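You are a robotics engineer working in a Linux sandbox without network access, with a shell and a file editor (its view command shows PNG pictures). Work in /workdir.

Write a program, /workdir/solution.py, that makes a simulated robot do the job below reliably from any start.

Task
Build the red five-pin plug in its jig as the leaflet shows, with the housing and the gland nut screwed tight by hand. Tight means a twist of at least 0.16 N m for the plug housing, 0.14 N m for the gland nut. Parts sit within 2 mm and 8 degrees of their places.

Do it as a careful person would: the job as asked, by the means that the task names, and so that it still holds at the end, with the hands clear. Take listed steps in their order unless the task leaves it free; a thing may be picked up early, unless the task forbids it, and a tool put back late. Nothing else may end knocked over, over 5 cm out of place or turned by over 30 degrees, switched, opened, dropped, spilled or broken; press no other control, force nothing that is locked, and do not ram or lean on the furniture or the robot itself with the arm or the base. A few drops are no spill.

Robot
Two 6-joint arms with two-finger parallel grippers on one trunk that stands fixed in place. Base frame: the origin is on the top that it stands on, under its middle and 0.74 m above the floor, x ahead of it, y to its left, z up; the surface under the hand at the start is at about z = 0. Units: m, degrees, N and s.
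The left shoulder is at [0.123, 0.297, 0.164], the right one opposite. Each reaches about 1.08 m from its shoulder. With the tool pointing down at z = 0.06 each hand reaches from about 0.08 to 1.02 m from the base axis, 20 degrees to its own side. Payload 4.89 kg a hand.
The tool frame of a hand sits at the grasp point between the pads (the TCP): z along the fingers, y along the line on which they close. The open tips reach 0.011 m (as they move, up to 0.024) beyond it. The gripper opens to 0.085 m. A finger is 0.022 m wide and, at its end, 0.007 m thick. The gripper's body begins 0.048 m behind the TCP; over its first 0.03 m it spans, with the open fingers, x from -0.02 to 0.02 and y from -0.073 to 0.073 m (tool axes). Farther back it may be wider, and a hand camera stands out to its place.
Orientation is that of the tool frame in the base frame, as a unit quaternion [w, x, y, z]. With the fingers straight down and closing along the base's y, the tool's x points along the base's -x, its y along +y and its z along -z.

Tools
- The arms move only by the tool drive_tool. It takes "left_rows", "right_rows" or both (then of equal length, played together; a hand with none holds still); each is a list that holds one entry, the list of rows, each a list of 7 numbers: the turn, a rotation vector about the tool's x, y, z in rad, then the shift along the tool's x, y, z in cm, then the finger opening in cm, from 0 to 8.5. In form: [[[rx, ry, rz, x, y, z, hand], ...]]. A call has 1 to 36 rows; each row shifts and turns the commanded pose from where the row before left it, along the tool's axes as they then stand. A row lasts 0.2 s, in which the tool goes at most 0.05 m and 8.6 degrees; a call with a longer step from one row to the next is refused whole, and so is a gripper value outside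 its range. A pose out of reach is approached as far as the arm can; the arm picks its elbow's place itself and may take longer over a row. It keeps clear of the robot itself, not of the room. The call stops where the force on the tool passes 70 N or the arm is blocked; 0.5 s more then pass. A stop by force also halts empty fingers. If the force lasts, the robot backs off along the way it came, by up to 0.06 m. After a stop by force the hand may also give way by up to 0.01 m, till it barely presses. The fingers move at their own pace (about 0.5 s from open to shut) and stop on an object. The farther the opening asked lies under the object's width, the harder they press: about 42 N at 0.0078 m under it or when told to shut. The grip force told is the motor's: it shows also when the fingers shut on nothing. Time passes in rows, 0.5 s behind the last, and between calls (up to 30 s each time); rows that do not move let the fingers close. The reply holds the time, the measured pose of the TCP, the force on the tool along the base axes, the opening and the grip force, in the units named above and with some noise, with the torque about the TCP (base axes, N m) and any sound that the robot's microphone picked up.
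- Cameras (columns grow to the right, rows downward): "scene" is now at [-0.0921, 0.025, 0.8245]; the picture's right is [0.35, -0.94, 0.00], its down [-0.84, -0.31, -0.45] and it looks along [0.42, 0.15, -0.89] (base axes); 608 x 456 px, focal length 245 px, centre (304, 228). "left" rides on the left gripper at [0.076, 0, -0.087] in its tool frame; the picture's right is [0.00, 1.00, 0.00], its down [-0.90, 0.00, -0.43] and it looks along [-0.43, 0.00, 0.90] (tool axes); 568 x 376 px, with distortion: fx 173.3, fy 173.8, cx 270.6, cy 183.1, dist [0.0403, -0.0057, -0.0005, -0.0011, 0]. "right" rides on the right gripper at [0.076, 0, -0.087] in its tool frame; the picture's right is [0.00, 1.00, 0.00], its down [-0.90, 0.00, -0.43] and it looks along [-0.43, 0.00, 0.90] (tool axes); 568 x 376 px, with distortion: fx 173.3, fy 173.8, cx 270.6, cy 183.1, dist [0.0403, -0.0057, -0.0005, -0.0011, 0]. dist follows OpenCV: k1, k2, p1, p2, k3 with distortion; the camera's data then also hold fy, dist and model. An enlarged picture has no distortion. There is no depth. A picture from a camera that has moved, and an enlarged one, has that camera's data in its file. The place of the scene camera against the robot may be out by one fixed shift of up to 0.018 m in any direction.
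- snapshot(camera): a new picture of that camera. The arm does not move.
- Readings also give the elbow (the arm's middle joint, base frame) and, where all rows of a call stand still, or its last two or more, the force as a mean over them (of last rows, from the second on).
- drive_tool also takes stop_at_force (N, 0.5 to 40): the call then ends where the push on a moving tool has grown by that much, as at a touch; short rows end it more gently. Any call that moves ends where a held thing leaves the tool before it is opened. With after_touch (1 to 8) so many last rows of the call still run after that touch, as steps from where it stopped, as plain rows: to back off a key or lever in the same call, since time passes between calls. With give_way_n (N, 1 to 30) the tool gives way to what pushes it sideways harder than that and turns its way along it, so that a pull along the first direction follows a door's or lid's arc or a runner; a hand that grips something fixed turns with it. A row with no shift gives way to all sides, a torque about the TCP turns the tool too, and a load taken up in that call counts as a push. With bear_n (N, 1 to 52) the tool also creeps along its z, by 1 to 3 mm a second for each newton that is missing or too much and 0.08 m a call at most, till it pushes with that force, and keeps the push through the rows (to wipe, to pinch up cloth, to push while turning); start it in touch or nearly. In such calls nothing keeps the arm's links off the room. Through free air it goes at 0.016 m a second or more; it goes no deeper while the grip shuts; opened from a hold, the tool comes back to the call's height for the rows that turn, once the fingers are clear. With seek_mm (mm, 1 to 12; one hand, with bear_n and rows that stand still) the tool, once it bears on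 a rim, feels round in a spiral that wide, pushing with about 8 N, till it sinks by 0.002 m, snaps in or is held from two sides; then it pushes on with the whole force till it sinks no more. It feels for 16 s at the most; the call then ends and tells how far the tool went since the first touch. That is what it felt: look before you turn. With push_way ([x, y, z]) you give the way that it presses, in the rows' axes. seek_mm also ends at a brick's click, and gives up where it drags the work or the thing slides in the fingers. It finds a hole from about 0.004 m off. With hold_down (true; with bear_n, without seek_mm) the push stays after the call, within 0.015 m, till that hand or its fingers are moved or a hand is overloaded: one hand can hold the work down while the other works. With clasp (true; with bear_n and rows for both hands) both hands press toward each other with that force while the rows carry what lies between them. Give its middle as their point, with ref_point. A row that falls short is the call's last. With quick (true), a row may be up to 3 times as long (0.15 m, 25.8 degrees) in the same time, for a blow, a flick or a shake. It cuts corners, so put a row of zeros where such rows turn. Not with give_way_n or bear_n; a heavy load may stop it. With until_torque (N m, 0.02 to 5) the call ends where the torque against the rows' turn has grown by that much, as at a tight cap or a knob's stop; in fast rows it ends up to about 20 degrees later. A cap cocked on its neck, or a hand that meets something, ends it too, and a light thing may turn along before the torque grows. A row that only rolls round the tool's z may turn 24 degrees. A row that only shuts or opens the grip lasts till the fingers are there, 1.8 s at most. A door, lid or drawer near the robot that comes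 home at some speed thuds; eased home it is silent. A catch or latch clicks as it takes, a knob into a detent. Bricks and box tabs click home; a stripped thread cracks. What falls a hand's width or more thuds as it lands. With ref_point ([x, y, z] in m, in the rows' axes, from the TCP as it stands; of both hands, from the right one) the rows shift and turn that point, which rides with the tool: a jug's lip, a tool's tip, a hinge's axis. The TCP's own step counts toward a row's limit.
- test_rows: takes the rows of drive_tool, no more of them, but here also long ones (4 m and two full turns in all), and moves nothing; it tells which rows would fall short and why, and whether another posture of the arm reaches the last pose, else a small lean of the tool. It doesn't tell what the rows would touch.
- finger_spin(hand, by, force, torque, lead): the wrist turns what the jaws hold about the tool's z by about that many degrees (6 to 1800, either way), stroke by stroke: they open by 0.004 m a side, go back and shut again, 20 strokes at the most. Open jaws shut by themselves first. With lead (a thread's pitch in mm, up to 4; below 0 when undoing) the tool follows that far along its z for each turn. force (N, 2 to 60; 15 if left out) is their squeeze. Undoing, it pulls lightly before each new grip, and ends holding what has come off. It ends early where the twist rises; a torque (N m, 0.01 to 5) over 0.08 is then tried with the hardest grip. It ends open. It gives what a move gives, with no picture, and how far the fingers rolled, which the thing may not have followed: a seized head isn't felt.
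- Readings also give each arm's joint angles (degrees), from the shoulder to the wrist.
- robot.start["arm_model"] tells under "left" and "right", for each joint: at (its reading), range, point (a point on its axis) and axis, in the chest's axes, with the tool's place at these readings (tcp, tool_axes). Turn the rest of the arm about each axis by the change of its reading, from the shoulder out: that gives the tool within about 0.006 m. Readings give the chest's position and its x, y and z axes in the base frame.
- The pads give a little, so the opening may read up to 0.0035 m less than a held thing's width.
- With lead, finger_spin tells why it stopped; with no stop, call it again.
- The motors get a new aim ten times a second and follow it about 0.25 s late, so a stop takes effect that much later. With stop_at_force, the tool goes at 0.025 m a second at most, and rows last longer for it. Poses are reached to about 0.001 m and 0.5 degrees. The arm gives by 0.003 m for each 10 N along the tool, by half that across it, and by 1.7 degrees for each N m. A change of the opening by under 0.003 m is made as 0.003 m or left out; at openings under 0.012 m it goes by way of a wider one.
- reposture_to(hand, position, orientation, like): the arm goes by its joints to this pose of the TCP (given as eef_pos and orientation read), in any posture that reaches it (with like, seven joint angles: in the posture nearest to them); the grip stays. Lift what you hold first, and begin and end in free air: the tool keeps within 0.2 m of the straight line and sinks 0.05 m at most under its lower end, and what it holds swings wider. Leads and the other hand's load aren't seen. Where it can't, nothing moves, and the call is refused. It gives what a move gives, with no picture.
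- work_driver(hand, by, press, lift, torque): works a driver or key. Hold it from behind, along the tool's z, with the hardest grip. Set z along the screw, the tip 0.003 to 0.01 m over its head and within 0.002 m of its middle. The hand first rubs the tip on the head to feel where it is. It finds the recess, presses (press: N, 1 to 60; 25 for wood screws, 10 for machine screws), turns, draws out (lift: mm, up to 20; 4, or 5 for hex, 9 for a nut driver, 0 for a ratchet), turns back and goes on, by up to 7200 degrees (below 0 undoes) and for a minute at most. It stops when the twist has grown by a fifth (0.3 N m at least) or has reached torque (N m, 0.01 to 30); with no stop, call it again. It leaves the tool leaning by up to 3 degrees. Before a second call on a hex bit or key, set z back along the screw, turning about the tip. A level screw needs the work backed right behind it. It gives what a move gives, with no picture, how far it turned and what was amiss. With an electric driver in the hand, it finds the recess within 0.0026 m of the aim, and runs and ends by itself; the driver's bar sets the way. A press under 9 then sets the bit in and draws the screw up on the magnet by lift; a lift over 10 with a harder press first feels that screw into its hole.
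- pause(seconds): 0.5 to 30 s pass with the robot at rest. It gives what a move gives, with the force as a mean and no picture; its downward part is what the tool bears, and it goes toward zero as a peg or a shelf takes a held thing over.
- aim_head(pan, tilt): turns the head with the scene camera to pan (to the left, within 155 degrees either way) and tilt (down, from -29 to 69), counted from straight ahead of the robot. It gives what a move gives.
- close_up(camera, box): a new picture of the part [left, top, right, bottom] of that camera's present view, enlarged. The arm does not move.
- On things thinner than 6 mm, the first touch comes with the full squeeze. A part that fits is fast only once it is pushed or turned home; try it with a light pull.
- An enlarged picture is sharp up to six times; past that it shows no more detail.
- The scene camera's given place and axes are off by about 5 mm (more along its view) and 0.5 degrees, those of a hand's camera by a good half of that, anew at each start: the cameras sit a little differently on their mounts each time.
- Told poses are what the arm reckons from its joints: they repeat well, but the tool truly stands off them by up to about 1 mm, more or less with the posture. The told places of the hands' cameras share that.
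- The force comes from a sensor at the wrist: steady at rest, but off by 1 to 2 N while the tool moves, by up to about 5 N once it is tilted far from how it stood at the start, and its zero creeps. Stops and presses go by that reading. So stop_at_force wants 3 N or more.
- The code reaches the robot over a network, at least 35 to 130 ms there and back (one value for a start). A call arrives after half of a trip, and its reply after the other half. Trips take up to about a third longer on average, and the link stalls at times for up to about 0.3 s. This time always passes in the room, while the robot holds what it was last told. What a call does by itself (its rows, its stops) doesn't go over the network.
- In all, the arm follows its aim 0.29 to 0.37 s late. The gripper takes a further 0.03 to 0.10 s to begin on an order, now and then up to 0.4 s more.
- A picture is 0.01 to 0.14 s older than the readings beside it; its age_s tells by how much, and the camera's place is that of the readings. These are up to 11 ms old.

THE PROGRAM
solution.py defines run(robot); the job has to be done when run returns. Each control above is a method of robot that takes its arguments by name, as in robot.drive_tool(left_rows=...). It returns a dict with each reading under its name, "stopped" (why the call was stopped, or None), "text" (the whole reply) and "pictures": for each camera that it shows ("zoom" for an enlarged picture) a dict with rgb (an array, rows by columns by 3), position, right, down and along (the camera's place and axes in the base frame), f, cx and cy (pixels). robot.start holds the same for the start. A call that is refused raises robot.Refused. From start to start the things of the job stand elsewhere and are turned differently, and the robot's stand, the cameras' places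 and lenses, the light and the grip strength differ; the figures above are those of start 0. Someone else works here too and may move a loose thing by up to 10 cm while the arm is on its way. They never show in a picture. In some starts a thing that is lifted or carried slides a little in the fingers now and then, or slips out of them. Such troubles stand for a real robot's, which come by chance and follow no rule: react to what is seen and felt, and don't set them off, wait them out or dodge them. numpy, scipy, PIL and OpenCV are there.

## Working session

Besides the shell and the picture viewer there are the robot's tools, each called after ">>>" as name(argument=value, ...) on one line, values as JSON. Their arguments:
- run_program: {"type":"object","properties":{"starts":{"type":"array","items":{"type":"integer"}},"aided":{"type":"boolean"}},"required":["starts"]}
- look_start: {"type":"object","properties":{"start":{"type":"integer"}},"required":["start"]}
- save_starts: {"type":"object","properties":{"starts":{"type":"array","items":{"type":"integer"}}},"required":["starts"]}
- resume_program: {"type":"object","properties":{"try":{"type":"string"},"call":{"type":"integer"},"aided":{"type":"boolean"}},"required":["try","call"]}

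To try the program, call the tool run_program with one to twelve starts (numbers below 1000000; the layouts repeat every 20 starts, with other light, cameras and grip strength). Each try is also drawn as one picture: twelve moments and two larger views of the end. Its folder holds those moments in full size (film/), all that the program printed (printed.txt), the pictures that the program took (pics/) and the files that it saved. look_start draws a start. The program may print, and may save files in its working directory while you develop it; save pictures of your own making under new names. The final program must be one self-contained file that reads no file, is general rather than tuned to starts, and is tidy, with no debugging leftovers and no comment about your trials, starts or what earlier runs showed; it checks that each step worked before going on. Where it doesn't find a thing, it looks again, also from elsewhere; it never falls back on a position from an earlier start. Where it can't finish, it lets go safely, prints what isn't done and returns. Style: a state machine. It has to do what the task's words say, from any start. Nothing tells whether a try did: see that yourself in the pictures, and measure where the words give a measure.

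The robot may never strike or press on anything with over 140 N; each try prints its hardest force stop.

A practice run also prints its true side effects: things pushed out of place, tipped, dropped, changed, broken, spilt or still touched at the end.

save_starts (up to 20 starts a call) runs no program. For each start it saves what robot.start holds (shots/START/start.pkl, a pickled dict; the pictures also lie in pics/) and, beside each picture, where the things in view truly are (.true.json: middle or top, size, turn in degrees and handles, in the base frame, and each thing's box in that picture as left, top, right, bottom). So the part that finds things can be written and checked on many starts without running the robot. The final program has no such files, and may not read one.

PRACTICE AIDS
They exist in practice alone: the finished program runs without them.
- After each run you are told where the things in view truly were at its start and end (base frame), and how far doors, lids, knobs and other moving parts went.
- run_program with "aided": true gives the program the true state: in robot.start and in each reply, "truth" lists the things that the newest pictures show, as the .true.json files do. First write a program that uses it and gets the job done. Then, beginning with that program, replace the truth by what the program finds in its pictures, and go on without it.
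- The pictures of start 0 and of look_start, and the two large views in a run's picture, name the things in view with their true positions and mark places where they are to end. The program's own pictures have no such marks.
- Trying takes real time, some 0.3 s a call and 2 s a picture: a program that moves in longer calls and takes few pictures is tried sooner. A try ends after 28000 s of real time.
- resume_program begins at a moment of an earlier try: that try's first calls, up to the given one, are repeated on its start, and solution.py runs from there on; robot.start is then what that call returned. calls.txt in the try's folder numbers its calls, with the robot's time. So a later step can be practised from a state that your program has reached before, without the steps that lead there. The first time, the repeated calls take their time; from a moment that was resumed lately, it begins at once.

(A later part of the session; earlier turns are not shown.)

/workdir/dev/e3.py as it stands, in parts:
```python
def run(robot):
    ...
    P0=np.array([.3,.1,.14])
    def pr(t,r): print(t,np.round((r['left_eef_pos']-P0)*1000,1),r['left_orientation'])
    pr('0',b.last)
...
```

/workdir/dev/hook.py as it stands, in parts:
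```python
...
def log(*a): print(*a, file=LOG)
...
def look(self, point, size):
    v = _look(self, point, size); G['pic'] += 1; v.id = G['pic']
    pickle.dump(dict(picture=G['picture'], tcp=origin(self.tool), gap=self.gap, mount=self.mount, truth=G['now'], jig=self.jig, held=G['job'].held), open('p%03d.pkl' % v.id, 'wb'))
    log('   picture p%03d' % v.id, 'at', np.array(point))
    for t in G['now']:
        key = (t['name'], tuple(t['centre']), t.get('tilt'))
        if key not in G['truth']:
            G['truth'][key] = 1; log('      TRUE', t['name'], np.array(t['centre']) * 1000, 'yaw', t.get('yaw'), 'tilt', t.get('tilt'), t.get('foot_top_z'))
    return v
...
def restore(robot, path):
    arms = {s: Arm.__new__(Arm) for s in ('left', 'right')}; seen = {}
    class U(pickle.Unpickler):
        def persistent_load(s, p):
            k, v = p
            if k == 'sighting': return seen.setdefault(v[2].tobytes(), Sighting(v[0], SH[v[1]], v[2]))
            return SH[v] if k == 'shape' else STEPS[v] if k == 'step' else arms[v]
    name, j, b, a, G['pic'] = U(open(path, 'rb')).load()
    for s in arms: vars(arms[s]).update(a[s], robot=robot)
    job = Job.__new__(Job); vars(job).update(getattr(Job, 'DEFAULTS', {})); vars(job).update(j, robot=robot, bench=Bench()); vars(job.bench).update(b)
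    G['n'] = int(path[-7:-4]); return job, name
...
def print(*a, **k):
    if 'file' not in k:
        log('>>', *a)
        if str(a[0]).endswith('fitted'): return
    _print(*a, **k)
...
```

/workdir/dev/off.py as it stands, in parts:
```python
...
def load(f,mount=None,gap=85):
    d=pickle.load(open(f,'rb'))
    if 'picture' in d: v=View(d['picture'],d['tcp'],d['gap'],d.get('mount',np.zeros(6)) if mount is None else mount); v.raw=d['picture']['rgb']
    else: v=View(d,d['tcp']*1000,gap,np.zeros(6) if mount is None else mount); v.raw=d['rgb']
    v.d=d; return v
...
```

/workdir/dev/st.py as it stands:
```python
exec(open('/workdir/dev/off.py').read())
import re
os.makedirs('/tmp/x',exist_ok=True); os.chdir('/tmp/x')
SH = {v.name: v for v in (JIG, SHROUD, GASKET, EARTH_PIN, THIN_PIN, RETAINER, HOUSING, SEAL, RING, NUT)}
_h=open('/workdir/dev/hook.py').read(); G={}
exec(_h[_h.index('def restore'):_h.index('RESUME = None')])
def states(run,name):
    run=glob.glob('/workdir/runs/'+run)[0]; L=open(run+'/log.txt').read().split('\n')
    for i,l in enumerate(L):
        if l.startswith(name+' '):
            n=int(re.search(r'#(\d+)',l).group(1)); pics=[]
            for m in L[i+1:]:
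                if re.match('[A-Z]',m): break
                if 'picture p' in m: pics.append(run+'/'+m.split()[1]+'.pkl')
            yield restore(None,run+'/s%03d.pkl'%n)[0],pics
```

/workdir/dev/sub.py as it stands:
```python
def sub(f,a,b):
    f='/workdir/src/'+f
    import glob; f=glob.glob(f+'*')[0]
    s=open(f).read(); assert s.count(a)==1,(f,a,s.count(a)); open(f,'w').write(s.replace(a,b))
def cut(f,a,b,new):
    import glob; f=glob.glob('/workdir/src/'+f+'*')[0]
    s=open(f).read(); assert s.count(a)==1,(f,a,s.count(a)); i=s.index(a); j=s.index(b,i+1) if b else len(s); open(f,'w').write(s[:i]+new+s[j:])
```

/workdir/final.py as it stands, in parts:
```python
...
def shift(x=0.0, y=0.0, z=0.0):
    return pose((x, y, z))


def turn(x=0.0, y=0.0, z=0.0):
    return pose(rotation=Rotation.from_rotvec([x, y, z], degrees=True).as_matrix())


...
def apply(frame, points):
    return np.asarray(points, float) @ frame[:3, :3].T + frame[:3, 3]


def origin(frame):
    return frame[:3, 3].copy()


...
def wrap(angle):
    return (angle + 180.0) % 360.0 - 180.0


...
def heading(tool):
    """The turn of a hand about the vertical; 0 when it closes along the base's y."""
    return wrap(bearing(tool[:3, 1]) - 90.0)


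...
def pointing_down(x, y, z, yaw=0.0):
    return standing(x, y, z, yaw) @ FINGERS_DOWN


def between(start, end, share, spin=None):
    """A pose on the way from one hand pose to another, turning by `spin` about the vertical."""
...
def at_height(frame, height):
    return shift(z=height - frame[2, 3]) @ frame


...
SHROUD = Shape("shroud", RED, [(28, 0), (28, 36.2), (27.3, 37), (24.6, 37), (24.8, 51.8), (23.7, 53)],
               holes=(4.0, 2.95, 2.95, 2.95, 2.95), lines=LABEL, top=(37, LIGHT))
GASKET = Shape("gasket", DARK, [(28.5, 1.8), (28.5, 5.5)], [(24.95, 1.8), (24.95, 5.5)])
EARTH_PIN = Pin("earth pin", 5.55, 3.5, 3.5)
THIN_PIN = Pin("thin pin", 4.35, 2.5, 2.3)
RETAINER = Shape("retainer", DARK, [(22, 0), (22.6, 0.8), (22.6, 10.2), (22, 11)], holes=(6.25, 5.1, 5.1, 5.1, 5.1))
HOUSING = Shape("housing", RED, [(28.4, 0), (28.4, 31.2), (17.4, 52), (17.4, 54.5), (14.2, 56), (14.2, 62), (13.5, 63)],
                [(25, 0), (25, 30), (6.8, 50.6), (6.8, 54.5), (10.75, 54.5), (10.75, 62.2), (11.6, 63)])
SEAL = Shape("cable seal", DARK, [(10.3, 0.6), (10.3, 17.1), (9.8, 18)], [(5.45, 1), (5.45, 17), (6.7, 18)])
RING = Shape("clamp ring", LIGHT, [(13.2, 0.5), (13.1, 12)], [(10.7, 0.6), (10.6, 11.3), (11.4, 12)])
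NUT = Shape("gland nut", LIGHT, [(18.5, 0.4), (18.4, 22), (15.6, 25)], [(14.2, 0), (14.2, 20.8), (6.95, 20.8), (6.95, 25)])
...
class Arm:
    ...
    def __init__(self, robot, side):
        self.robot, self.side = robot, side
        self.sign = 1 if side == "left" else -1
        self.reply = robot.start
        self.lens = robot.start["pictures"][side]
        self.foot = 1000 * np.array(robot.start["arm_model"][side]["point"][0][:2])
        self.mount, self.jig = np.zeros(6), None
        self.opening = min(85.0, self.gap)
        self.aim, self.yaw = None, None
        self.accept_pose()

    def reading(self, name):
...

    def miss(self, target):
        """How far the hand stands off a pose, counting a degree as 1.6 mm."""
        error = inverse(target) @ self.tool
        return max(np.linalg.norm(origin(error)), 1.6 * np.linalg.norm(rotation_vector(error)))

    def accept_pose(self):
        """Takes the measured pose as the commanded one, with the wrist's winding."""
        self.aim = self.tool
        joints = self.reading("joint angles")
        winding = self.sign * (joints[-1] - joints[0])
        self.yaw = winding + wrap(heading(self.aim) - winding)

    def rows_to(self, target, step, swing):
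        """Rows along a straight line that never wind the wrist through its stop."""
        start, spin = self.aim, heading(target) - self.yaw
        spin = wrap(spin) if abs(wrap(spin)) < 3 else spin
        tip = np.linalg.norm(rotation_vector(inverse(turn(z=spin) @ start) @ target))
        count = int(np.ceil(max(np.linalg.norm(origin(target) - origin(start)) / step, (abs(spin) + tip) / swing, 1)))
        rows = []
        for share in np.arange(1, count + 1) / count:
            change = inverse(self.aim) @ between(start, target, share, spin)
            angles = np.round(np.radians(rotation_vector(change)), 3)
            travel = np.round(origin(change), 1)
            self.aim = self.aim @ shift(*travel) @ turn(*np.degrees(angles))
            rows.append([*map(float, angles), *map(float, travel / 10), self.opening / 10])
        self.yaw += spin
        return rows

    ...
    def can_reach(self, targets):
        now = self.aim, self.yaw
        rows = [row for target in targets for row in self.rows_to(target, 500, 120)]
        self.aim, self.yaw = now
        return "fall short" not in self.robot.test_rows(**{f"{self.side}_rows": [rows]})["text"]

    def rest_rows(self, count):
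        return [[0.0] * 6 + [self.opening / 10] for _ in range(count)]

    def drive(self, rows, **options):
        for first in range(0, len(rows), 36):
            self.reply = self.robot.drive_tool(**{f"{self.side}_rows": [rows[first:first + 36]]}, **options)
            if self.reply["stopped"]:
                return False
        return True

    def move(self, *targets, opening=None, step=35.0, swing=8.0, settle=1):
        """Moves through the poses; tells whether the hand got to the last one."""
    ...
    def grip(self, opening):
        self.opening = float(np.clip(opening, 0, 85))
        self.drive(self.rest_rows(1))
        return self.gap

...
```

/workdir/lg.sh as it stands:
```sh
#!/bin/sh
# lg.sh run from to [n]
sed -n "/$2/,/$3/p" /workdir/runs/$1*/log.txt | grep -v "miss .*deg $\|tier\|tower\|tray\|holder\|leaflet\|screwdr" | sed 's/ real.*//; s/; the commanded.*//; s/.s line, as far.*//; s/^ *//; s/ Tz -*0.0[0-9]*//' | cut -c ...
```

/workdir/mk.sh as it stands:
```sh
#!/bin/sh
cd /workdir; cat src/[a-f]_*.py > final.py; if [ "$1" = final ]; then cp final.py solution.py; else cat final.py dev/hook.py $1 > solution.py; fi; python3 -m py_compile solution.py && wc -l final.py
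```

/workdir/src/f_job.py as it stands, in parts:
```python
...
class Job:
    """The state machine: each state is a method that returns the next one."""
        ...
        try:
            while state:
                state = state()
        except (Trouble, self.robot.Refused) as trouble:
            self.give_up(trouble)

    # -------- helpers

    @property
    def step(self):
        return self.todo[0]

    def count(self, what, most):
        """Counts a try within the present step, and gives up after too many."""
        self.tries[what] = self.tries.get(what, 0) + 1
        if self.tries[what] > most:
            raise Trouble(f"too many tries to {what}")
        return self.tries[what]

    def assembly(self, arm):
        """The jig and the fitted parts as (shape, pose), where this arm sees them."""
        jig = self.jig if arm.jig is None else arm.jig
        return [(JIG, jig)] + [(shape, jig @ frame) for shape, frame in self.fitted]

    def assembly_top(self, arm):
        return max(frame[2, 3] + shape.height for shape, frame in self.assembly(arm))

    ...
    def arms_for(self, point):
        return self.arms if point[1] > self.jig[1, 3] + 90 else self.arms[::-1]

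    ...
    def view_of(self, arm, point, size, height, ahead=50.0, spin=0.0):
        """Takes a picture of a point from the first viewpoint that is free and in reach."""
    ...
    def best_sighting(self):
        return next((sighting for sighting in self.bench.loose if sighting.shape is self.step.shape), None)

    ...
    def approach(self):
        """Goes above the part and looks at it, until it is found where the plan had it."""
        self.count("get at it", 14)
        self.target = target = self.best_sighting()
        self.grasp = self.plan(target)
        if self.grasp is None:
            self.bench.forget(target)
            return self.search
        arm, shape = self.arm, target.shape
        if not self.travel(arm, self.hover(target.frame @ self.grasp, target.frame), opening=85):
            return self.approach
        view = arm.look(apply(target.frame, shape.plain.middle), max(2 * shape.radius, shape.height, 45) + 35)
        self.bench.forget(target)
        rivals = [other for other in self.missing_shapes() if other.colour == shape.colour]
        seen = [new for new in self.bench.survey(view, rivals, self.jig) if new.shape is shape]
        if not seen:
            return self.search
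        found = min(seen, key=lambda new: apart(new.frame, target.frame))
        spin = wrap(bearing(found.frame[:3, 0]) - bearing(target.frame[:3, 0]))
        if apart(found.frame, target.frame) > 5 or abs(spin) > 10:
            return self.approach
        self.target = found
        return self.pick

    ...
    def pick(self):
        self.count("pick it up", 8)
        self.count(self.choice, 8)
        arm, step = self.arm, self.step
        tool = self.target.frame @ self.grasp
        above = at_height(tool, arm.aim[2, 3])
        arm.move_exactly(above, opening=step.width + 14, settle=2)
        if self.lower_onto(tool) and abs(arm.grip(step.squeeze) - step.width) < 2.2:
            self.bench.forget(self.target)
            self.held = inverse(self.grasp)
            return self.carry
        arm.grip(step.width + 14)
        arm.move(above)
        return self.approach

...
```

```bash
cd /workdir && python3 - <<'E'
exec(open('/workdir/dev/st.py').read())
for run,sh in (('026_start39',THIN_PIN),('026_start35',SEAL),('026_start48',SEAL)):
  print(run,[round(float(heading(j.arm.aim)-j.arm.yaw),1) for j,p in states(run,'PICK')])
E
./lg.sh 026_start48 '^SEARCH .cable' CARRY 40 130; ./lg.sh 026_start38 '^PICK .earth' INSERT 40 130
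```

```text
026_start39 [0.1, 0.3, 0.1, -0.0, 0.9, 1.1, 1.2, 1.0, 0.9, 0.6, 0.8, 0.8, 0.0, 0.8, 0.9, -0.2]
026_start35 [0.3, 0.2, -0.1, -0.2, 0.0, 0.0, -0.2, -0.3, -0.1, 1.0, 1.0, 1.1, 0.9, -0.3]
026_start48 [0.2, -0.1, -0.1, -0.1, -0.0, -0.0, -0.0, 0.1, -0.1, -0.2, -0.1, -0.2, 0.2]
SEARCH [cable seal] #226
APPROACH [cable seal] #226
#227 437s drive l [338.4 380.  329.3] gap 85.1 F [0.0, -0.2, 0.6]  
plan right heading 0 lean 0 shorts 0
#229 440s drive r [ 298.9 -255.7  101.1] gap 85.1 F [-0.4, -0.5, 0.1]  
picture p047 at [ 299.2 -255.9   13.3]
seen cable seal 2.31 [ 300.4 -256.2    4. ] yaw 0.0 tilt 0.0
PICK [cable seal] #230
#231 442s drive r [ 300.5 -256.1  100.6] gap 34.7 F [-0.5, -0.7, -0.5]  
#232 446s drive r [ 300.4 -255.9   38.4] gap 34.7 F [-0.5, -0.9, 0.5]  
#233 447s drive r [ 300.4 -255.9   38.3] gap 16.8 F [-0.5, -0.7, 0.3]  
#234 448s drive r [ 300.4 -255.9   38.3] gap 34.7 F [-0.5, -0.8, 0.2]  
#235 450s drive r [ 299.5 -255.8  100.3] gap 34.7 F [0.2, -0.9, -0.5]  
APPROACH [cable seal] #235
plan right heading -15 lean 0 shorts 0
#237 452s drive r [ 300.7 -255.9  100.6] gap 85.1 F [0.1, -0.8, 0.5]  
picture p048 at [ 300.4 -256.2   13.3]
TRUE cable seal [ 307. -214.   13.] yaw -80.0 tilt 0 [0.004, 0.022]
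seen cable seal 2.29 [ 306.8 -213.9    4. ] yaw 0.0 tilt 0.0
APPROACH [cable seal] #238
plan right heading 15 lean 0 shorts 0
#240 455s drive r [ 307.2 -214.2   99.5] gap 85.1 F [0.4, -1.1, 0.0]  
picture p049 at [ 306.8 -213.9   13.3]
seen cable seal 2.27 [ 306.8 -214.3    4. ] yaw 0.0 tilt 0.0
PICK [cable seal] #241
#242 457s drive r [ 307.2 -214.2   99.5] gap 33.9 F [0.2, -1.2, -0.1]  
#243 461s drive r [ 306.6 -214.2   38.6] gap 33.9 F [0.1, -0.6, 0.1]  
#244 462s drive r [ 306.7 -214.2   38.5] gap 20.3 F [-0.1, -0.7, 0.0]  
CARRY [cable seal] #244
PICK [earth pin] #97
#98 166s drive r [ 171.4 -163.1  121.3] gap 24.4 F [-0.5, -0.5, 0.0]  
#99 168s drive r [ 171.6 -162.8   87.3] gap 24.8 F [-0.1, -0.1, -0.8]  
#100 170s drive r [ 171.6 -162.8   87.4] gap 10.8 F [0.4, -0.5, 0.2]  
CARRY [earth pin] #100
#102 171s drive r [ 184.9 -143.9  168.9] gap 0.0 F [-1.2, -0.1, 0.3] stopped in row 4 (right hand): the held thing left the tool
miss [-102.1 -143.7    0.4] 12.9 deg FAILED
LOST [earth pin] #102
>> earth pin: slipped out of the fingers
SEARCH [earth pin] #102
#104 174s drive r [ 234.5 -144.4  310.4] gap 84.8 F [-1.2, -0.4, -0.8]  
picture p025 at [ 184.6 -144.1    0. ]
TRUE thick earth pin [ 172. -163.   38.] yaw -122.0 tilt 0 [0.004, 0.071]
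seen earth pin 2.13 [ 171.2 -163.6    4. ] yaw 0.0 tilt 0.0
seen thin pin 1.92 [ 186.9 -136.9    4. ] yaw 0.0 tilt 0.0
seen thin pin 1.90 [ 201.9 -111.8    4. ] yaw 0.0 tilt 0.0
seen thin pin 1.88 [ 138.1 -214.2    4. ] yaw 0.0 tilt 0.0
seen thin pin 1.85 [ 154.9 -188.     4. ] yaw 0.0 tilt 0.0
APPROACH [earth pin] #105
plan right heading 30 lean 0 shorts 0
#107 180s drive r [ 170.7 -162.6  120.6] gap 84.8 F [-1.9, -1.1, 0.2]  
picture p026 at [ 171.2 -163.6   62. ]
seen thin pin 2.28 [ 202.9 -112.     4. ] yaw 0.0 tilt 0.0
seen thin pin 2.25 [ 187.2 -137.4    4. ] yaw 0.0 tilt 0.0
seen earth pin 2.04 [ 172.  -163.1    4. ] yaw 0.0 tilt 0.0
seen thin pin 2.12 [ 139.9 -213.8    4. ] yaw 0.0 tilt 0.0
seen thin pin 2.06 [ 155.7 -188.3    4. ] yaw 0.0 tilt 0.0
PICK [earth pin] #108
#109 183s drive r [ 172.1 -162.7  120.7] gap 25.2 F [-1.4, -0.4, 0.0]  
#110 185s drive r [ 172.4 -163.1   87.8] gap 25.2 F [-1.4, -0.5, 0.2]  
#111 186s drive r [ 172.4 -163.1   87.9] gap 11.2 F [-1.1, -0.5, 0.5]  
CARRY [earth pin] #111
#113 190s drive r [286.9   0.2 169.1] gap 11.2 F [-1.3, -1.2, -0.8]  
LINE_UP [earth pin] #113
picture p027 at [287.    0.1 119.1]
TRUE thick earth pin [286.   0. 119.] yaw -152.0 tilt 0 [0.085, 0.152]
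fit earth pin [2, 1, 3, 1.5, 3, 0] moved [-0.5  0.3  0.2] -> [286.5   0.3  85.8] yaw -30.1 tilt 0.3 support 0.72
fit earth pin [6, 1.5, 9, 3, 14, 0] moved [-0.5  0.3  0.3] -> [286.5   0.3  85.9] yaw -30.1 tilt 0.3 support 0.72
INSERT [earth pin] #114
```

```bash
cd /workdir && ./lg.sh 026_start34 '^APPROACH' '^SEARCH' 30 160; grep -n "TRUE plug shroud" runs/026_start34/log.txt; cat runs/026_start34/printed.txt; grep -n "^6[0-9]\|^ *6[0-9]" runs/026_start34/calls.txt | cut -c1-200
```

```text
APPROACH [shroud] #58
plan left heading 0 lean 0 shorts 0
#60 103s drive l [309.4 200.6 107. ] gap 85.1 F [-0.3, 0.9, 0.5]  
picture p018 at [309.5 200.6  30.5]
seen shroud 2.07 [310.7 200.8   4. ] yaw 177.6 tilt 0.0
PICK [shroud] #61
#62 106s drive l [310.2 200.9 107. ] gap 70.3 F [0.1, 0.3, 0.5]  
#63 110s drive l [311.  200.7  52.4] gap 70.3 F [-1.3, 0.6, 0.5]  
#64 111s drive l [310.9 200.7  52.6] gap 56.0 F [-1.6, 1.0, 0.7]  
CARRY [shroud] #64
#66 114s drive l [299.6   0.2 132.3] gap 0.0 F [-0.8, 1.2, 0.3] stopped in row 12 (left hand): the held thing left the tool
miss [-0.4  0.  -0.7] 0.5 deg FAILED
LOST [shroud] #66
>> shroud: slipped out of the fingers
SEARCH [shroud] #66
14:      TRUE plug shroud [308. 201.  31.] yaw -92.0 tilt 0 [0.004, 0.057]
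130:      TRUE plug shroud [378.  16.  27.] yaw -178.0 tilt 180 [0.0, 0.053]
shroud: slipped out of the fingers
Stopped: too many tries to find it. Not done: shroud, gasket, earth pin, thin pin, thin pin, thin pin, thin pin, retainer, housing, cable seal, clamp ring, gland nut.
real 691 s, pictures 48
60:60 102.8 s drive_tool
61:61 102.9 s close_up
62:62 106.0 s drive_tool
63:63 109.6 s drive_tool
64:64 111.4 s drive_tool
65:65 111.5 s test_rows
66:66 114.3 s drive_tool
67:67 118.9 s drive_tool
68:68 119.0 s test_rows
69:69 122.6 s drive_tool
```

```bash
cd /workdir && python3 - <<'E'
exec(open('dev/sub.py').read())
sub('d_','''        self.aim, self.yaw = None, None
        self.accept_pose()
''','''        self.aim = self.winding = None
        self.accept_pose()
''')
sub('d_','''    def miss(self, target):''','''    @property
    def yaw(self):
        """The commanded heading, counted on as far as the wrist is wound."""
        return self.winding + wrap(heading(self.aim) - self.winding)

    def miss(self, target):''')
sub('d_','''        winding = self.sign * (joints[-1] - joints[0])
        self.yaw = winding + wrap(heading(self.aim) - winding)
''','''        self.winding = self.sign * (joints[-1] - joints[0])
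''')
sub('d_','''        start, spin = self.aim, heading(target) - self.yaw
''','''        start, yaw = self.aim, self.yaw
        spin = heading(target) - yaw
''')
sub('d_','''        self.yaw += spin
''','''        self.winding = yaw + spin
''')
sub('d_','''        now = self.aim, self.yaw
''','''        now = self.aim, self.winding
''')
sub('d_','''        self.aim, self.yaw = now
''','''        self.aim, self.winding = now
''')
s=open('dev/hook.py').read()
s=s.replace("    for s in arms: vars(arms[s]).update(a[s], robot=robot)\n","    for s in arms: vars(arms[s]).update(a[s], robot=robot); vars(arms[s]).setdefault('winding', a[s].get('yaw'))\n")
open('dev/hook.py','w').write(s)
import pickle,glob,numpy as np
d=pickle.load(open(glob.glob('shots/*/start.pkl')[0],'rb'))
np.set_printoptions(precision=3,suppress=True)
for k,v in d['arm_model']['right'].items(): print(k,np.array(v).tolist())
E
cat layouts.txt | head -22 | cut -c1-220
```

```text
at [11.58, 1.93, 0.0, 88.87, 90.79, 89.93, 11.57]
range [[-170.0, 170.0], [-95.0, 112.0], [0.0, 0.0], [2.0, 164.0], [-66.0, 273.0], [-170.0, 170.0], [-175.0, 175.0]]
point [[0.06, -0.42, 0.0], [0.0323, -0.2848, 0.0], [0.0323, -0.2848, 0.0], [0.0726, -0.4103, 0.4248], [0.4566, -0.3316, 0.4194], [0.4311, -0.2072, 0.4194], [0.529, -0.187, 0.3194]]
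axis [[0.0, 0.0, 1.0], [-0.2008, 0.9796, 0.0], [0.0, 0.0, 0.0], [-0.2008, 0.9796, 0.0], [0.2008, -0.9796, 0.0], [-0.9796, -0.2008, 0.0001], [-0.0004, 0.0011, -1.0]]
slides [False, False, False, False, False, False, False]
tcp [0.529, -0.1868, 0.1773]
tool_axes [[-1.0, -0.0001, 0.0004], [-0.0001, 1.0, 0.0011], [-0.0004, 0.0011, -1.0]]
0 [0.4834, 0.4854, 0.331] [0.5617, -0.0121, 0.3105] [20.2, 63.4] [-0.0921  0.025   0.8245] 245.1 173.3 173.3
     plug shroud [0.316, 0.352, 0.031] -99.0 [0.056, 0.06, 0.053]
     pin retainer [0.373, -0.035, 0.01] -78.0 [0.045, 0.045, 0.012]
     gasket [0.234, 0.367, 0.007] -99.0 [0.057, 0.057, 0.006]
     cable seal [0.386, -0.099, 0.013] -78.0 [0.021, 0.021, 0.018]
     clamp ring [0.397, -0.149, 0.01] -78.0 [0.027, 0.027, 0.012]
     plug housing [0.329, 0.436, 0.036] -99.0 [0.057, 0.057, 0.063]
     gland nut [0.248, 0.453, 0.017] -99.0 [0.037, 0.037, 0.025]
     five-pin plug leaflet [0.588, 0.102, 0.133] -94.0 [0.42, 0.193, 0.265]
     gland tray [0.384, -0.089, 0.007] -78.0 [0.21, 0.1, 0.014]
     housing tray [0.282, 0.401, 0.007] -99.0 [0.2, 0.2, 0.014]
1 [0.552, 0.0994, 0.2703] [0.4782, -0.423, 0.3223] [-1.6, 63.0] [-0.0871 -0.0021  0.8249] 306.2 173.3 173.3
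     plug shroud [0.397, 0.157, 0.031] -103.0 [0.056, 0.06, 0.053]
     pin retainer [0.449, -0.138, 0.01] -100.0 [0.045, 0.045, 0.012]
     gasket [0.317, 0.177, 0.007] -103.0 [0.057, 0.057, 0.006]
     cable seal [0.438, -0.202, 0.013] -100.0 [0.021, 0.021, 0.018]
     clamp ring [0.429, -0.253, 0.01] -100.0 [0.027, 0.027, 0.012]
     thick earth pin [0.203, -0.205, 0.038] -122.0 [0.011, 0.011, 0.067]
     plug housing [0.416, 0.24, 0.036] -103.0 [0.057, 0.057, 0.063]
     gland nut [0.337, 0.261, 0.017] -103.0 [0.037, 0.037, 0.025]
     five-pin plug leaflet [0.622, -0.002, 0.133] -90.0 [0.42, 0.193, 0.265]
     scorched tier [0.38, -0.54, 0.021] -90.0 [0.054, 0.054, 0.041]
```

View /workdir/runs/026_start34/film.png

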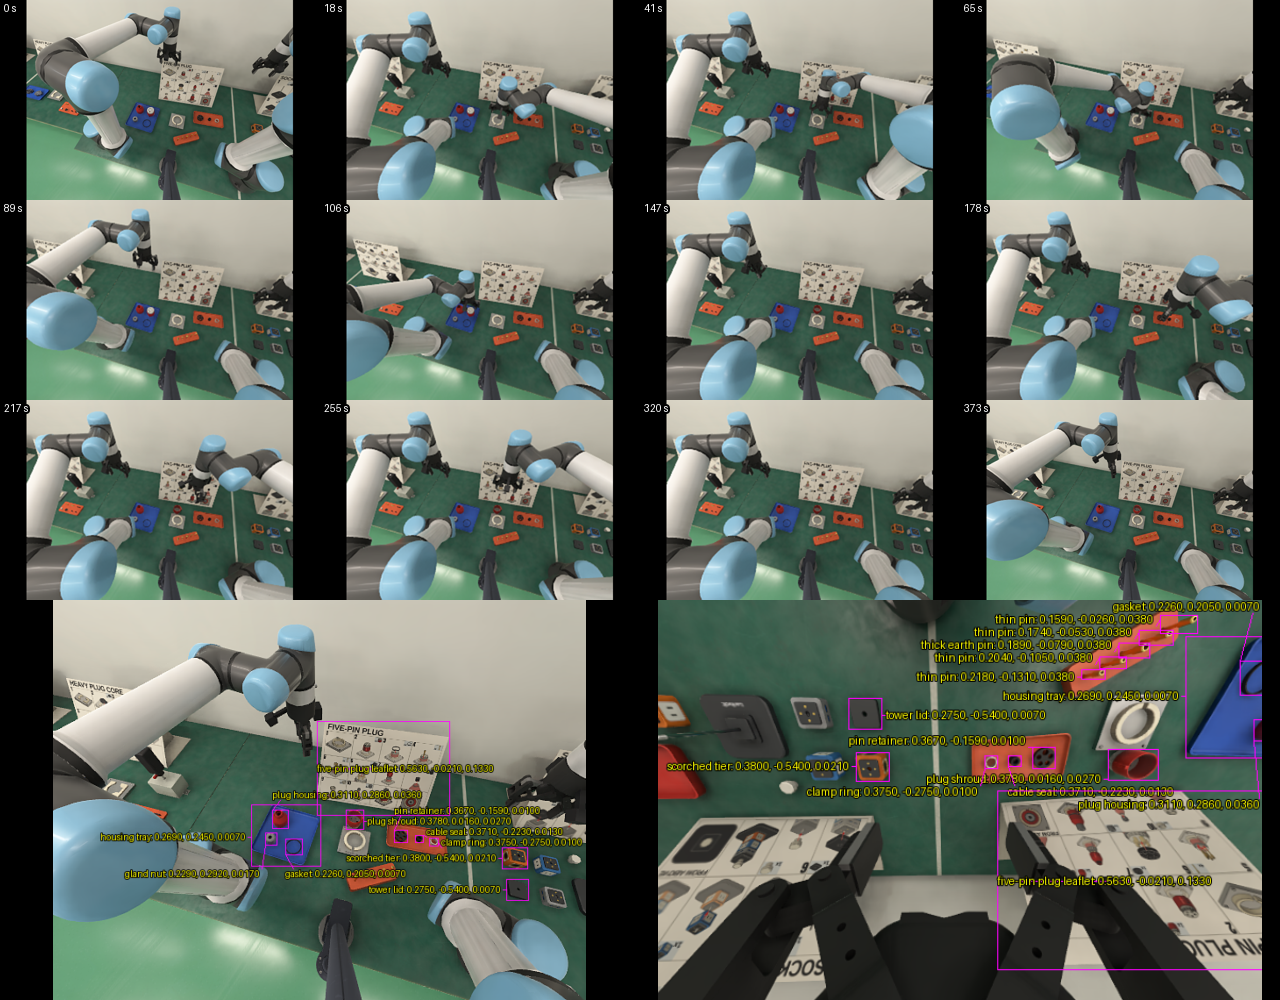

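```bash
cd /workdir && cat > dev/drops.py <<'E'
def _carry(self):
    arm = self.arm
    seed = int(abs(self.robot.start['left_eef_pos'][0] * 1e4 + self.robot.start['pictures']['scene']['f'] * 100))
    rnd = G.setdefault('rnd', np.random.default_rng(seed))
    keep = G.setdefault('keep', int(rnd.choice([0, 0, 0, 2, 7, 9])))
    if len(self.fitted) < keep: return _real_carry(self)
    shape = self.step.shape
    tool = pointing_down(*origin(self.jig)[:2], max(self.assembly_top(arm) + 20, self.CARRY) - apply(arm.aim @ self.held, [0, 0, 0])[2] + arm.aim[2, 3], heading(arm.aim))
    way = self.way(arm, arm.aim, tool, self.held)
    tumble = rnd.random() < 0.35 and shape not in (GASKET, RETAINER)
    if tumble:
        p = between(way[0], way[-1], rnd.uniform(0.3, 0.7))
        arm.move(way[0], shift(z=25) @ p @ turn(y=rnd.choice([-40, 40]), x=rnd.uniform(-30, 30)))
        arm.grip(85)
    else:
        rows = [row for t in way for row in arm.rows_to(t, 35, 8)] + arm.rest_rows(2)
        k = int(rnd.integers(2, len(rows) - 1)); arm.opening = 85
        for r in rows[k:]: r[6] = 8.5
        arm.drive(rows); arm.accept_pose()
    self.held = None
    where = origin(arm.tool) * [1, 1, 0]
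    self.robot.pause(seconds=2)
    v = self.view_of(arm, (where + origin(self.target.frame) * [1, 1, 0]) / 2, 400, 340)
    name = [k for k, s in {'plug shroud':SHROUD,'plug housing':HOUSING,'gland nut':NUT,'pin retainer':RETAINER,'gasket':GASKET,'cable seal':SEAL,'clamp ring':RING,'thick earth pin':EARTH_PIN,'thin pin':THIN_PIN}.items() if s is shape][0]
    known = G.setdefault('known', [])
    ts = [t for t in G['now'] if t['name'] == name and not any(np.linalg.norm(np.array(t['centre']) - c) < .004 for c in known)
          and not (shape is THIN_PIN and t.get('tilt') == 0 and abs(t['centre'][2] - .038) < .002)]
    if ts:
        t = ts[0]; c = np.array(t['centre']) * 1000; known.append(c / 1000)
        a = self.arms_for(c)[0]
        ids = [v.id] + [getattr(self.view_of(a, c, s, h, spin=spin), 'id', None) for s, h, spin in ((300, 310, 0), (130, 130, -45), (130, 130, 45))]
        log('DROP', repr((shape.name, bool(tumble), [round(float(x)) for x in c], t.get('yaw'), t.get('tilt'), t.get('foot_top_z'), [round(float(x)) for x in c - origin(self.jig)][:2], ids)))
    else: log('DROP', repr((shape.name, bool(tumble), None)))
    self.todo.pop(0); self.target, self.tight, self.tries = None, False, {}
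    G['keep'] = -1
    return self.search if self.todo else None
_real_carry = Job.carry; Job.carry = _carry
Job.seat = (lambda f: lambda self, arm: f(self, arm) if any(s is self.step.base for s, _ in self.assembly(arm)) else at_height(arm.jig, 12 + self.step.seat))(Job.seat)
_s = Job.search
def _search(self):
    if self.tries.get('find it', 0) >= 1 and not self.best_sighting() or self.tries.get('pick it up', 0) > 2 or self.tries.get('get at it', 0) > 4:
        self.todo.pop(0); self.target, self.tight, self.tries = None, False, {}
        return self.search if self.todo else None
    return _s(self)
Job.search = _search
E
./mk.sh dev/drops.py
```

```text
1288 final.py
```

>>> run_program(starts=[0,1,2,3,4,5,6,7], aided=true)

```text
start 0: the program ran to its end; ended at 526 s after 421 calls; force stops 0; side effects: none; picture: runs/027_start0/film.png
truly, at the start (base frame, m): plug shroud middle [0.316, 0.352, 0.031], turned -99.0 degrees; pin retainer middle [0.373, -0.035, 0.01], turned -78.0 degrees; gasket middle [0.234, 0.367, 0.007], turned -99.0 degrees; cable seal middle [0.386, -0.099, 0.013], turned -78.0 degrees; clamp ring middle [0.397, -0.149, 0.01], turned -78.0 degrees; plug housing middle [0.329, 0.436, 0.036], turned -99.0 degrees; gland nut middle [0.248, 0.453, 0.017], turned -99.0 degrees; five-pin plug leaflet middle [0.588, 0.102, 0.133], turned -94.0 degrees; gland tray middle [0.384, -0.089, 0.007], turned -78.0 degrees; housing tray middle [0.282, 0.401, 0.007], turned -99.0 degrees
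truly, at the end (base frame, m): plug shroud middle [0.349, 0.357, 0.032], turned 126.0 degrees; pin retainer middle [0.3, 0.145, 0.018], turned -80.0 degrees; gasket middle [0.417, 0.086, 0.003], turned 23.0 degrees; cable seal middle [0.301, 0.143, 0.032], turned -68.0 degrees; clamp ring middle [0.364, -0.05, 0.01], turned -71.0 degrees; thick earth pin middle [0.192, 0.185, 0.005], turned 5.0 degrees; thin pin middle [0.21, 0.25, 0.004], turned -30.0 degrees; thin pin middle [0.117, 0.121, 0.031], turned -40.0 degrees; thin pin middle [0.244, 0.071, 0.004], turned 87.0 degrees; thin pin middle [0.226, 0.142, 0.01], turned 82.0 degrees; plug housing middle [0.292, 0.377, 0.03], turned 39.0 degrees; gland nut middle [0.194, 0.356, 0.023], turned -16.0 degrees; housing tray middle [0.283, 0.401, 0.007], turned -99.0 degrees; scorched tier middle [0.38, -0.39, 0.021], turned -90.0 degrees; gland tray middle [0.384, -0.089, 0.007], turned -78.0 degrees; tower lid middle [0.275, -0.39, 0.007], turned -90.0 degrees
real 821 s, pictures 75

start 1: the program ran to its end; ended at 552 s after 284 calls; force stops 0; side effects: none; picture: runs/027_start1/film.png
truly, at the start (base frame, m): plug shroud middle [0.397, 0.157, 0.031], turned -103.0 degrees; pin retainer middle [0.449, -0.138, 0.01], turned -100.0 degrees; gasket middle [0.317, 0.177, 0.007], turned -103.0 degrees; cable seal middle [0.438, -0.202, 0.013], turned -100.0 degrees; clamp ring middle [0.429, -0.253, 0.01], turned -100.0 degrees; thick earth pin middle [0.203, -0.205, 0.038], turned -122.0 degrees; plug housing middle [0.416, 0.24, 0.036], turned -103.0 degrees; gland nut middle [0.337, 0.261, 0.017], turned -103.0 degrees; five-pin plug leaflet middle [0.622, -0.002, 0.133],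 turned -90.0 degrees; scorched tier middle [0.38, -0.54, 0.021], turned -90.0 degrees; housing tray middle [0.367, 0.208, 0.007], turned -103.0 degrees; socket tier middle [0.38, -0.64, 0.021], turned -90.0 degrees; tower lid middle [0.275, -0.54, 0.007], turned -90.0 degrees; gland tray middle [0.44, -0.192, 0.007], turned -100.0 degrees; charger tier middle [0.275, -0.64, 0.015], turned -90.0 degrees; tower leaflet middle [0.614, -0.78, 0.133], turned -90.0 degrees
truly, at the end (base frame, m): plug shroud middle [0.298, 0.0, 0.039], turned -90.0 degrees; pin retainer middle [0.3, -0.001, 0.071], turned -90.0 degrees; gasket middle [0.3, -0.001, 0.052], turned -102.0 degrees; cable seal middle [0.488, -0.109, 0.013], turned -64.0 degrees; clamp ring middle [0.331, -0.159, 0.006], turned -86.0 degrees; plug housing middle [0.3, 0.0, 0.087], turned -102.0 degrees; gland nut middle [0.337, 0.261, 0.017], turned -108.0 degrees; housing tray middle [0.367, 0.208, 0.007], turned -103.0 degrees; scorched tier middle [0.38, -0.54, 0.021], turned -90.0 degrees; tower lid middle [0.275, -0.54, 0.007], turned -90.0 degrees; pin holder middle [0.203, -0.205, 0.014], turned -122.0 degrees; five-pin plug leaflet middle [0.622, -0.002, 0.133], turned -90.0 degrees; gland tray middle [0.44, -0.192, 0.007], turned -100.0 degrees; socket tier middle [0.38, -0.64, 0.021], turned -90.0 degrees; charger tier middle [0.275, -0.64, 0.015], turned -90.0 degrees
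real 937 s, pictures 59

start 2: the program ran to its end; ended at 527 s after 323 calls; force stops 0; side effects: none; picture: runs/027_start2/film.png
truly, at the start (base frame, m): plug shroud middle [0.292, 0.161, 0.031], turned -63.0 degrees; pin retainer middle [0.358, -0.177, 0.01], turned -92.0 degrees; gasket middle [0.218, 0.124, 0.007], turned -63.0 degrees; cable seal middle [0.355, -0.242, 0.013], turned -92.0 degrees; clamp ring middle [0.354, -0.294, 0.01], turned -92.0 degrees; thick earth pin middle [0.202, -0.145, 0.038], turned -78.0 degrees; plug housing middle [0.253, 0.236, 0.036], turned -63.0 degrees; gland nut middle [0.178, 0.202, 0.017], turned -63.0 degrees; five-pin plug leaflet middle [0.579, -0.029, 0.133], turned -92.0 degrees; tower leaflet middle [0.614, -0.78, 0.133], turned -90.0 degrees
truly, at the end (base frame, m): plug shroud middle [0.389, 0.043, 0.028], turned -134.0 degrees; pin retainer middle [0.321, -0.063, 0.013], turned -103.0 degrees; gasket middle [0.298, -0.007, 0.028], turned -87.0 degrees; cable seal middle [0.325, -0.11, 0.009], turned -94.0 degrees; clamp ring middle [0.351, -0.165, 0.01], turned -33.0 degrees; thick earth pin middle [0.281, -0.146, 0.005], turned -159.0 degrees; thin pin middle [0.239, -0.051, 0.004], turned 11.0 degrees; thin pin middle [0.364, -0.022, 0.012], turned -72.0 degrees; thin pin middle [0.209, -0.173, 0.038], turned -46.0 degrees; thin pin middle [0.316, -0.01, 0.029], turned 163.0 degrees; plug housing middle [0.19, 0.004, 0.026], turned -33.0 degrees; gland nut middle [0.182, 0.198, 0.017], turned -65.0 degrees; housing tray middle [0.236, 0.181, 0.007], turned -63.0 degrees; scorched tier middle [0.38, -0.54, 0.021], turned -90.0 degrees; gland tray middle [0.356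, -0.232, 0.007], turned -92.0 degrees; tower lid middle [0.275, -0.54, 0.007], turned -90.0 degrees
truly, parts that move: way bar (green end pushed in: it drives in; red: o slides from -5 (shut) to 5 (open) mm: 5 at the start, 5 to 5 on the way, 5 at the end
real 782 s, pictures 77

start 3: the program ran to its end; ended at 564 s after 370 calls; force stops 0; side effects: none; picture: runs/027_start3/film.png
truly, at the start (base frame, m): plug shroud middle [0.315, 0.295, 0.031], turned -77.0 degrees; pin retainer middle [0.316, -0.045, 0.01], turned -88.0 degrees; gasket middle [0.235, 0.276, 0.007], turned -77.0 degrees; cable seal middle [0.319, -0.11, 0.013], turned -88.0 degrees; clamp ring middle [0.321, -0.162, 0.01], turned -88.0 degrees; plug housing middle [0.295, 0.377, 0.036], turned -77.0 degrees; gland nut middle [0.214, 0.361, 0.017], turned -77.0 degrees; five-pin plug leaflet middle [0.512, 0.086, 0.133], turned -91.0 degrees; housing tray middle [0.266, 0.327, 0.007], turned -77.0 degrees; gland tray middle [0.318, -0.1, 0.007], turned -88.0 degrees
truly, at the end (base frame, m): plug shroud middle [0.198, 0.1, 0.039], turned -91.0 degrees; pin retainer middle [0.2, 0.098, 0.071], turned -88.0 degrees; gasket middle [0.2, 0.099, 0.052], turned -85.0 degrees; cable seal middle [0.346, -0.029, 0.013], turned -84.0 degrees; clamp ring middle [0.23, 0.005, 0.006], turned 74.0 degrees; thick earth pin middle [0.225, 0.187, 0.005], turned -23.0 degrees; thin pin middle [0.174, 0.04, 0.012], turned 56.0 degrees; thin pin middle [0.152, 0.015, 0.004], turned -29.0 degrees; thin pin middle [0.192, -0.023, 0.007], turned 63.0 degrees; thin pin middle [0.163, -0.019, 0.004], turned 116.0 degrees; plug housing middle [0.298, 0.311, 0.036], turned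 -79.0 degrees; gland nut middle [0.216, 0.367, 0.017], turned -72.0 degrees; housing tray middle [0.266, 0.327, 0.007], turned -77.0 degrees; scorched tier middle [0.28, -0.44, 0.021], turned -90.0 degrees; gland tray middle [0.318, -0.1, 0.007], turned -88.0 degrees; tower lid middle [0.175, -0.44, 0.007], turned -90.0 degrees
real 883 s, pictures 76

start 4: the program ran to its end; ended at 553 s after 363 calls; force stops 0; side effects: none; picture: runs/027_start4/film.png
truly, at the start (base frame, m): plug shroud middle [0.286, 0.244, 0.031], turned -120.0 degrees; pin retainer middle [0.285, -0.085, 0.01], turned -122.0 degrees; gasket middle [0.214, 0.286, 0.007], turned -120.0 degrees; clamp ring middle [0.223, -0.184, 0.01], turned -122.0 degrees; plug housing middle [0.327, 0.318, 0.036], turned -120.0 degrees; gland nut middle [0.258, 0.362, 0.017], turned -120.0 degrees; five-pin plug leaflet middle [0.532, 0.161, 0.133], turned -93.0 degrees; housing tray middle [0.272, 0.302, 0.007], turned -120.0 degrees; gland tray middle [0.256, -0.132, 0.007], turned -122.0 degrees; scorched tier middle [0.33, -0.44, 0.021], turned -90.0 degrees
truly, at the end (base frame, m): plug shroud middle [0.248, 0.1, 0.039], turned -90.0 degrees; pin retainer middle [0.308, -0.092, 0.01], turned -157.0 degrees; gasket middle [0.25, 0.1, 0.052], turned -123.0 degrees; cable seal middle [0.309, -0.058, 0.015], turned -104.0 degrees; clamp ring middle [0.149, 0.103, 0.013], turned 107.0 degrees; thick earth pin middle [0.237, 0.1, 0.05], turned -89.0 degrees; thin pin middle [0.246, 0.113, 0.05], turned -90.0 degrees; thin pin middle [0.26, 0.108, 0.05], turned -88.0 degrees; thin pin middle [0.26, 0.093, 0.05], turned -90.0 degrees; thin pin middle [0.246, 0.088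, 0.05], turned -90.0 degrees; plug housing middle [0.256, 0.305, 0.03], turned 127.0 degrees; gland nut middle [0.319, 0.328, 0.017], turned -115.0 degrees; housing tray middle [0.272, 0.302, 0.007], turned -120.0 degrees; five-pin plug leaflet middle [0.532, 0.161, 0.133], turned -93.0 degrees; scorched tier middle [0.33, -0.44, 0.021], turned -90.0 degrees; gland tray middle [0.256, -0.132, 0.007], turned -122.0 degrees
real 871 s, pictures 67

start 5: the program ran to its end; ended at 551 s after 369 calls; force stops 0; side effects: none; picture: runs/027_start5/film.png
truly, at the start (base frame, m): plug shroud middle [0.332, 0.246, 0.031], turned -113.0 degrees; pin retainer middle [0.323, -0.095, 0.01], turned -73.0 degrees; gasket middle [0.256, 0.279, 0.007], turned -113.0 degrees; cable seal middle [0.342, -0.157, 0.013], turned -73.0 degrees; clamp ring middle [0.358, -0.207, 0.01], turned -73.0 degrees; plug housing middle [0.364, 0.324, 0.036], turned -113.0 degrees; gland nut middle [0.29, 0.359, 0.017], turned -113.0 degrees; five-pin plug leaflet middle [0.573, 0.142, 0.133], turned -91.0 degrees; gland tray middle [0.339, -0.148, 0.007], turned -73.0 degrees; housing tray middle [0.311, 0.301, 0.007], turned -113.0 degrees
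truly, at the end (base frame, m): plug shroud middle [0.335, 0.241, 0.031], turned -116.0 degrees; pin retainer middle [0.312, 0.033, 0.012], turned -67.0 degrees; gasket middle [0.275, 0.202, 0.015], turned -115.0 degrees; cable seal middle [0.312, 0.017, 0.022], turned -70.0 degrees; clamp ring middle [0.237, -0.07, 0.006], turned -30.0 degrees; thick earth pin middle [0.41, 0.059, 0.005], turned -41.0 degrees; thin pin middle [0.154, 0.016, 0.03], turned -99.0 degrees; plug housing middle [0.233, 0.257, 0.03], turned -96.0 degrees; gland nut middle [0.308, 0.105, 0.025], turned -99.0 degrees; housing tray middle [0.311, 0.301, 0.007], turned -113.0 degrees; five-pin plug leaflet middle [0.573, 0.142, 0.133], turned -91.0 degrees; pin holder middle [0.134, 0.043, 0.014], turned -105.0 degrees; gland tray middle [0.339, -0.148, 0.007], turned -73.0 degrees; electric cross screwdriver middle [0.339, 0.87, 0.159], turned -90.0 degrees
real 821 s, pictures 82

start 6: the program ran to its end; ended at 585 s after 290 calls; force stops 0; side effects: none; picture: runs/027_start6/film.png
truly, at the start (base frame, m): plug shroud middle [0.3, 0.163, 0.031], turned -93.0 degrees; pin retainer middle [0.385, -0.144, 0.01], turned -91.0 degrees; gasket middle [0.218, 0.168, 0.007], turned -93.0 degrees; cable seal middle [0.384, -0.209, 0.013], turned -91.0 degrees; clamp ring middle [0.384, -0.261, 0.01], turned -91.0 degrees; thick earth pin middle [0.213, -0.187, 0.038], turned -108.0 degrees; plug housing middle [0.304, 0.248, 0.036], turned -93.0 degrees; gland nut middle [0.222, 0.255, 0.017], turned -93.0 degrees; five-pin plug leaflet middle [0.593, -0.033, 0.133], turned -94.0 degrees; scorched tier middle [0.38, -0.54, 0.021], turned -90.0 degrees; socket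 tier middle [0.38, -0.64, 0.021], turned -90.0 degrees; gland tray middle [0.384, -0.199, 0.007], turned -91.0 degrees; tower leaflet middle [0.614, -0.78, 0.133], turned -90.0 degrees
truly, at the end (base frame, m): plug shroud middle [0.298, 0.0, 0.039], turned -90.0 degrees; pin retainer middle [0.3, -0.001, 0.071], turned -91.0 degrees; gasket middle [0.301, 0.0, 0.052], turned -96.0 degrees; cable seal middle [0.259, -0.169, 0.01], turned -32.0 degrees; clamp ring middle [0.272, -0.077, 0.006], turned 69.0 degrees; plug housing middle [0.3, 0.0, 0.087], turned -94.0 degrees; gland nut middle [0.338, 0.172, 0.021], turned -87.0 degrees; housing tray middle [0.262, 0.208, 0.007], turned -93.0 degrees; five-pin plug leaflet middle [0.593, -0.033, 0.133], turned -94.0 degrees; scorched tier middle [0.38, -0.54, 0.021], turned -90.0 degrees; tower lid middle [0.275, -0.54, 0.007], turned -90.0 degrees; gland tray middle [0.384, -0.199, 0.007], turned -91.0 degrees; pin holder middle [0.213, -0.187, 0.014], turned -108.0 degrees; socket tier middle [0.38, -0.64, 0.021], turned -90.0 degrees; charger tier middle [0.275, -0.64, 0.015], turned -90.0 degrees
real 1074 s, pictures 59

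start 7: the program ran to its end; ended at 515 s after 339 calls; force stops 0; side effects: none; picture: runs/027_start7/film.png
truly, at the start (base frame, m): plug shroud middle [0.278, 0.161, 0.031], turned -75.0 degrees; pin retainer middle [0.369, -0.129, 0.01], turned -92.0 degrees; gasket middle [0.198, 0.14, 0.007], turned -75.0 degrees; cable seal middle [0.367, -0.194, 0.013], turned -92.0 degrees; clamp ring middle [0.365, -0.246, 0.01], turned -92.0 degrees; thick earth pin middle [0.168, -0.147, 0.038], turned -75.0 degrees; plug housing middle [0.255, 0.243, 0.036], turned -75.0 degrees; gland nut middle [0.175, 0.224, 0.017], turned -75.0 degrees; five-pin plug leaflet middle [0.572, 0.051, 0.133], turned -94.0 degrees; scorched tier middle [0.38, -0.54, 0.021], turned -90.0 degrees; socket tier middle [0.38, -0.64, 0.021], turned -90.0 degrees; tower lid middle [0.275, -0.54, 0.007], turned -90.0 degrees; tower leaflet middle [0.614, -0.78, 0.133], turned -90.0 degrees; charger tier middle [0.275, -0.64, 0.015], turned -90.0 degrees; gland tray middle [0.367, -0.184, 0.007], turned -92.0 degrees; housing tray middle [0.227, 0.192, 0.007], turned -75.0 degrees
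truly, at the end (base frame, m): plug shroud middle [0.297, 0.218, 0.035], turned 91.0 degrees; pin retainer middle [0.303, 0.004, 0.025], turned -100.0 degrees; gasket middle [0.126, -0.017, 0.006], turned 88.0 degrees; cable seal middle [0.266, -0.093, 0.009], turned 96.0 degrees; clamp ring middle [0.362, -0.245, 0.01], turned -92.0 degrees; thick earth pin middle [0.302, -0.102, 0.005], turned -21.0 degrees; thin pin middle [0.127, -0.012, 0.006], turned -50.0 degrees; thin pin middle [0.282, -0.018, 0.027], turned -48.0 degrees; thin pin middle [0.226, -0.094, 0.004], turned -106.0 degrees; thin pin middle [0.26, -0.066, 0.004], turned -85.0 degrees; plug housing middle [0.229, 0.158, 0.029], turned 152.0 degrees; gland nut middle [0.277, 0.287, 0.022], turned 45.0 degrees; housing tray middle [0.227, 0.192, 0.007], turned -75.0 degrees; scorched tier middle [0.38, -0.54, 0.021], turned -90.0 degrees; tower lid middle [0.275, -0.54, 0.007], turned -90.0 degrees; five-pin plug leaflet middle [0.572, 0.051, 0.133], turned -94.0 degrees
real 760 s, pictures 79
```

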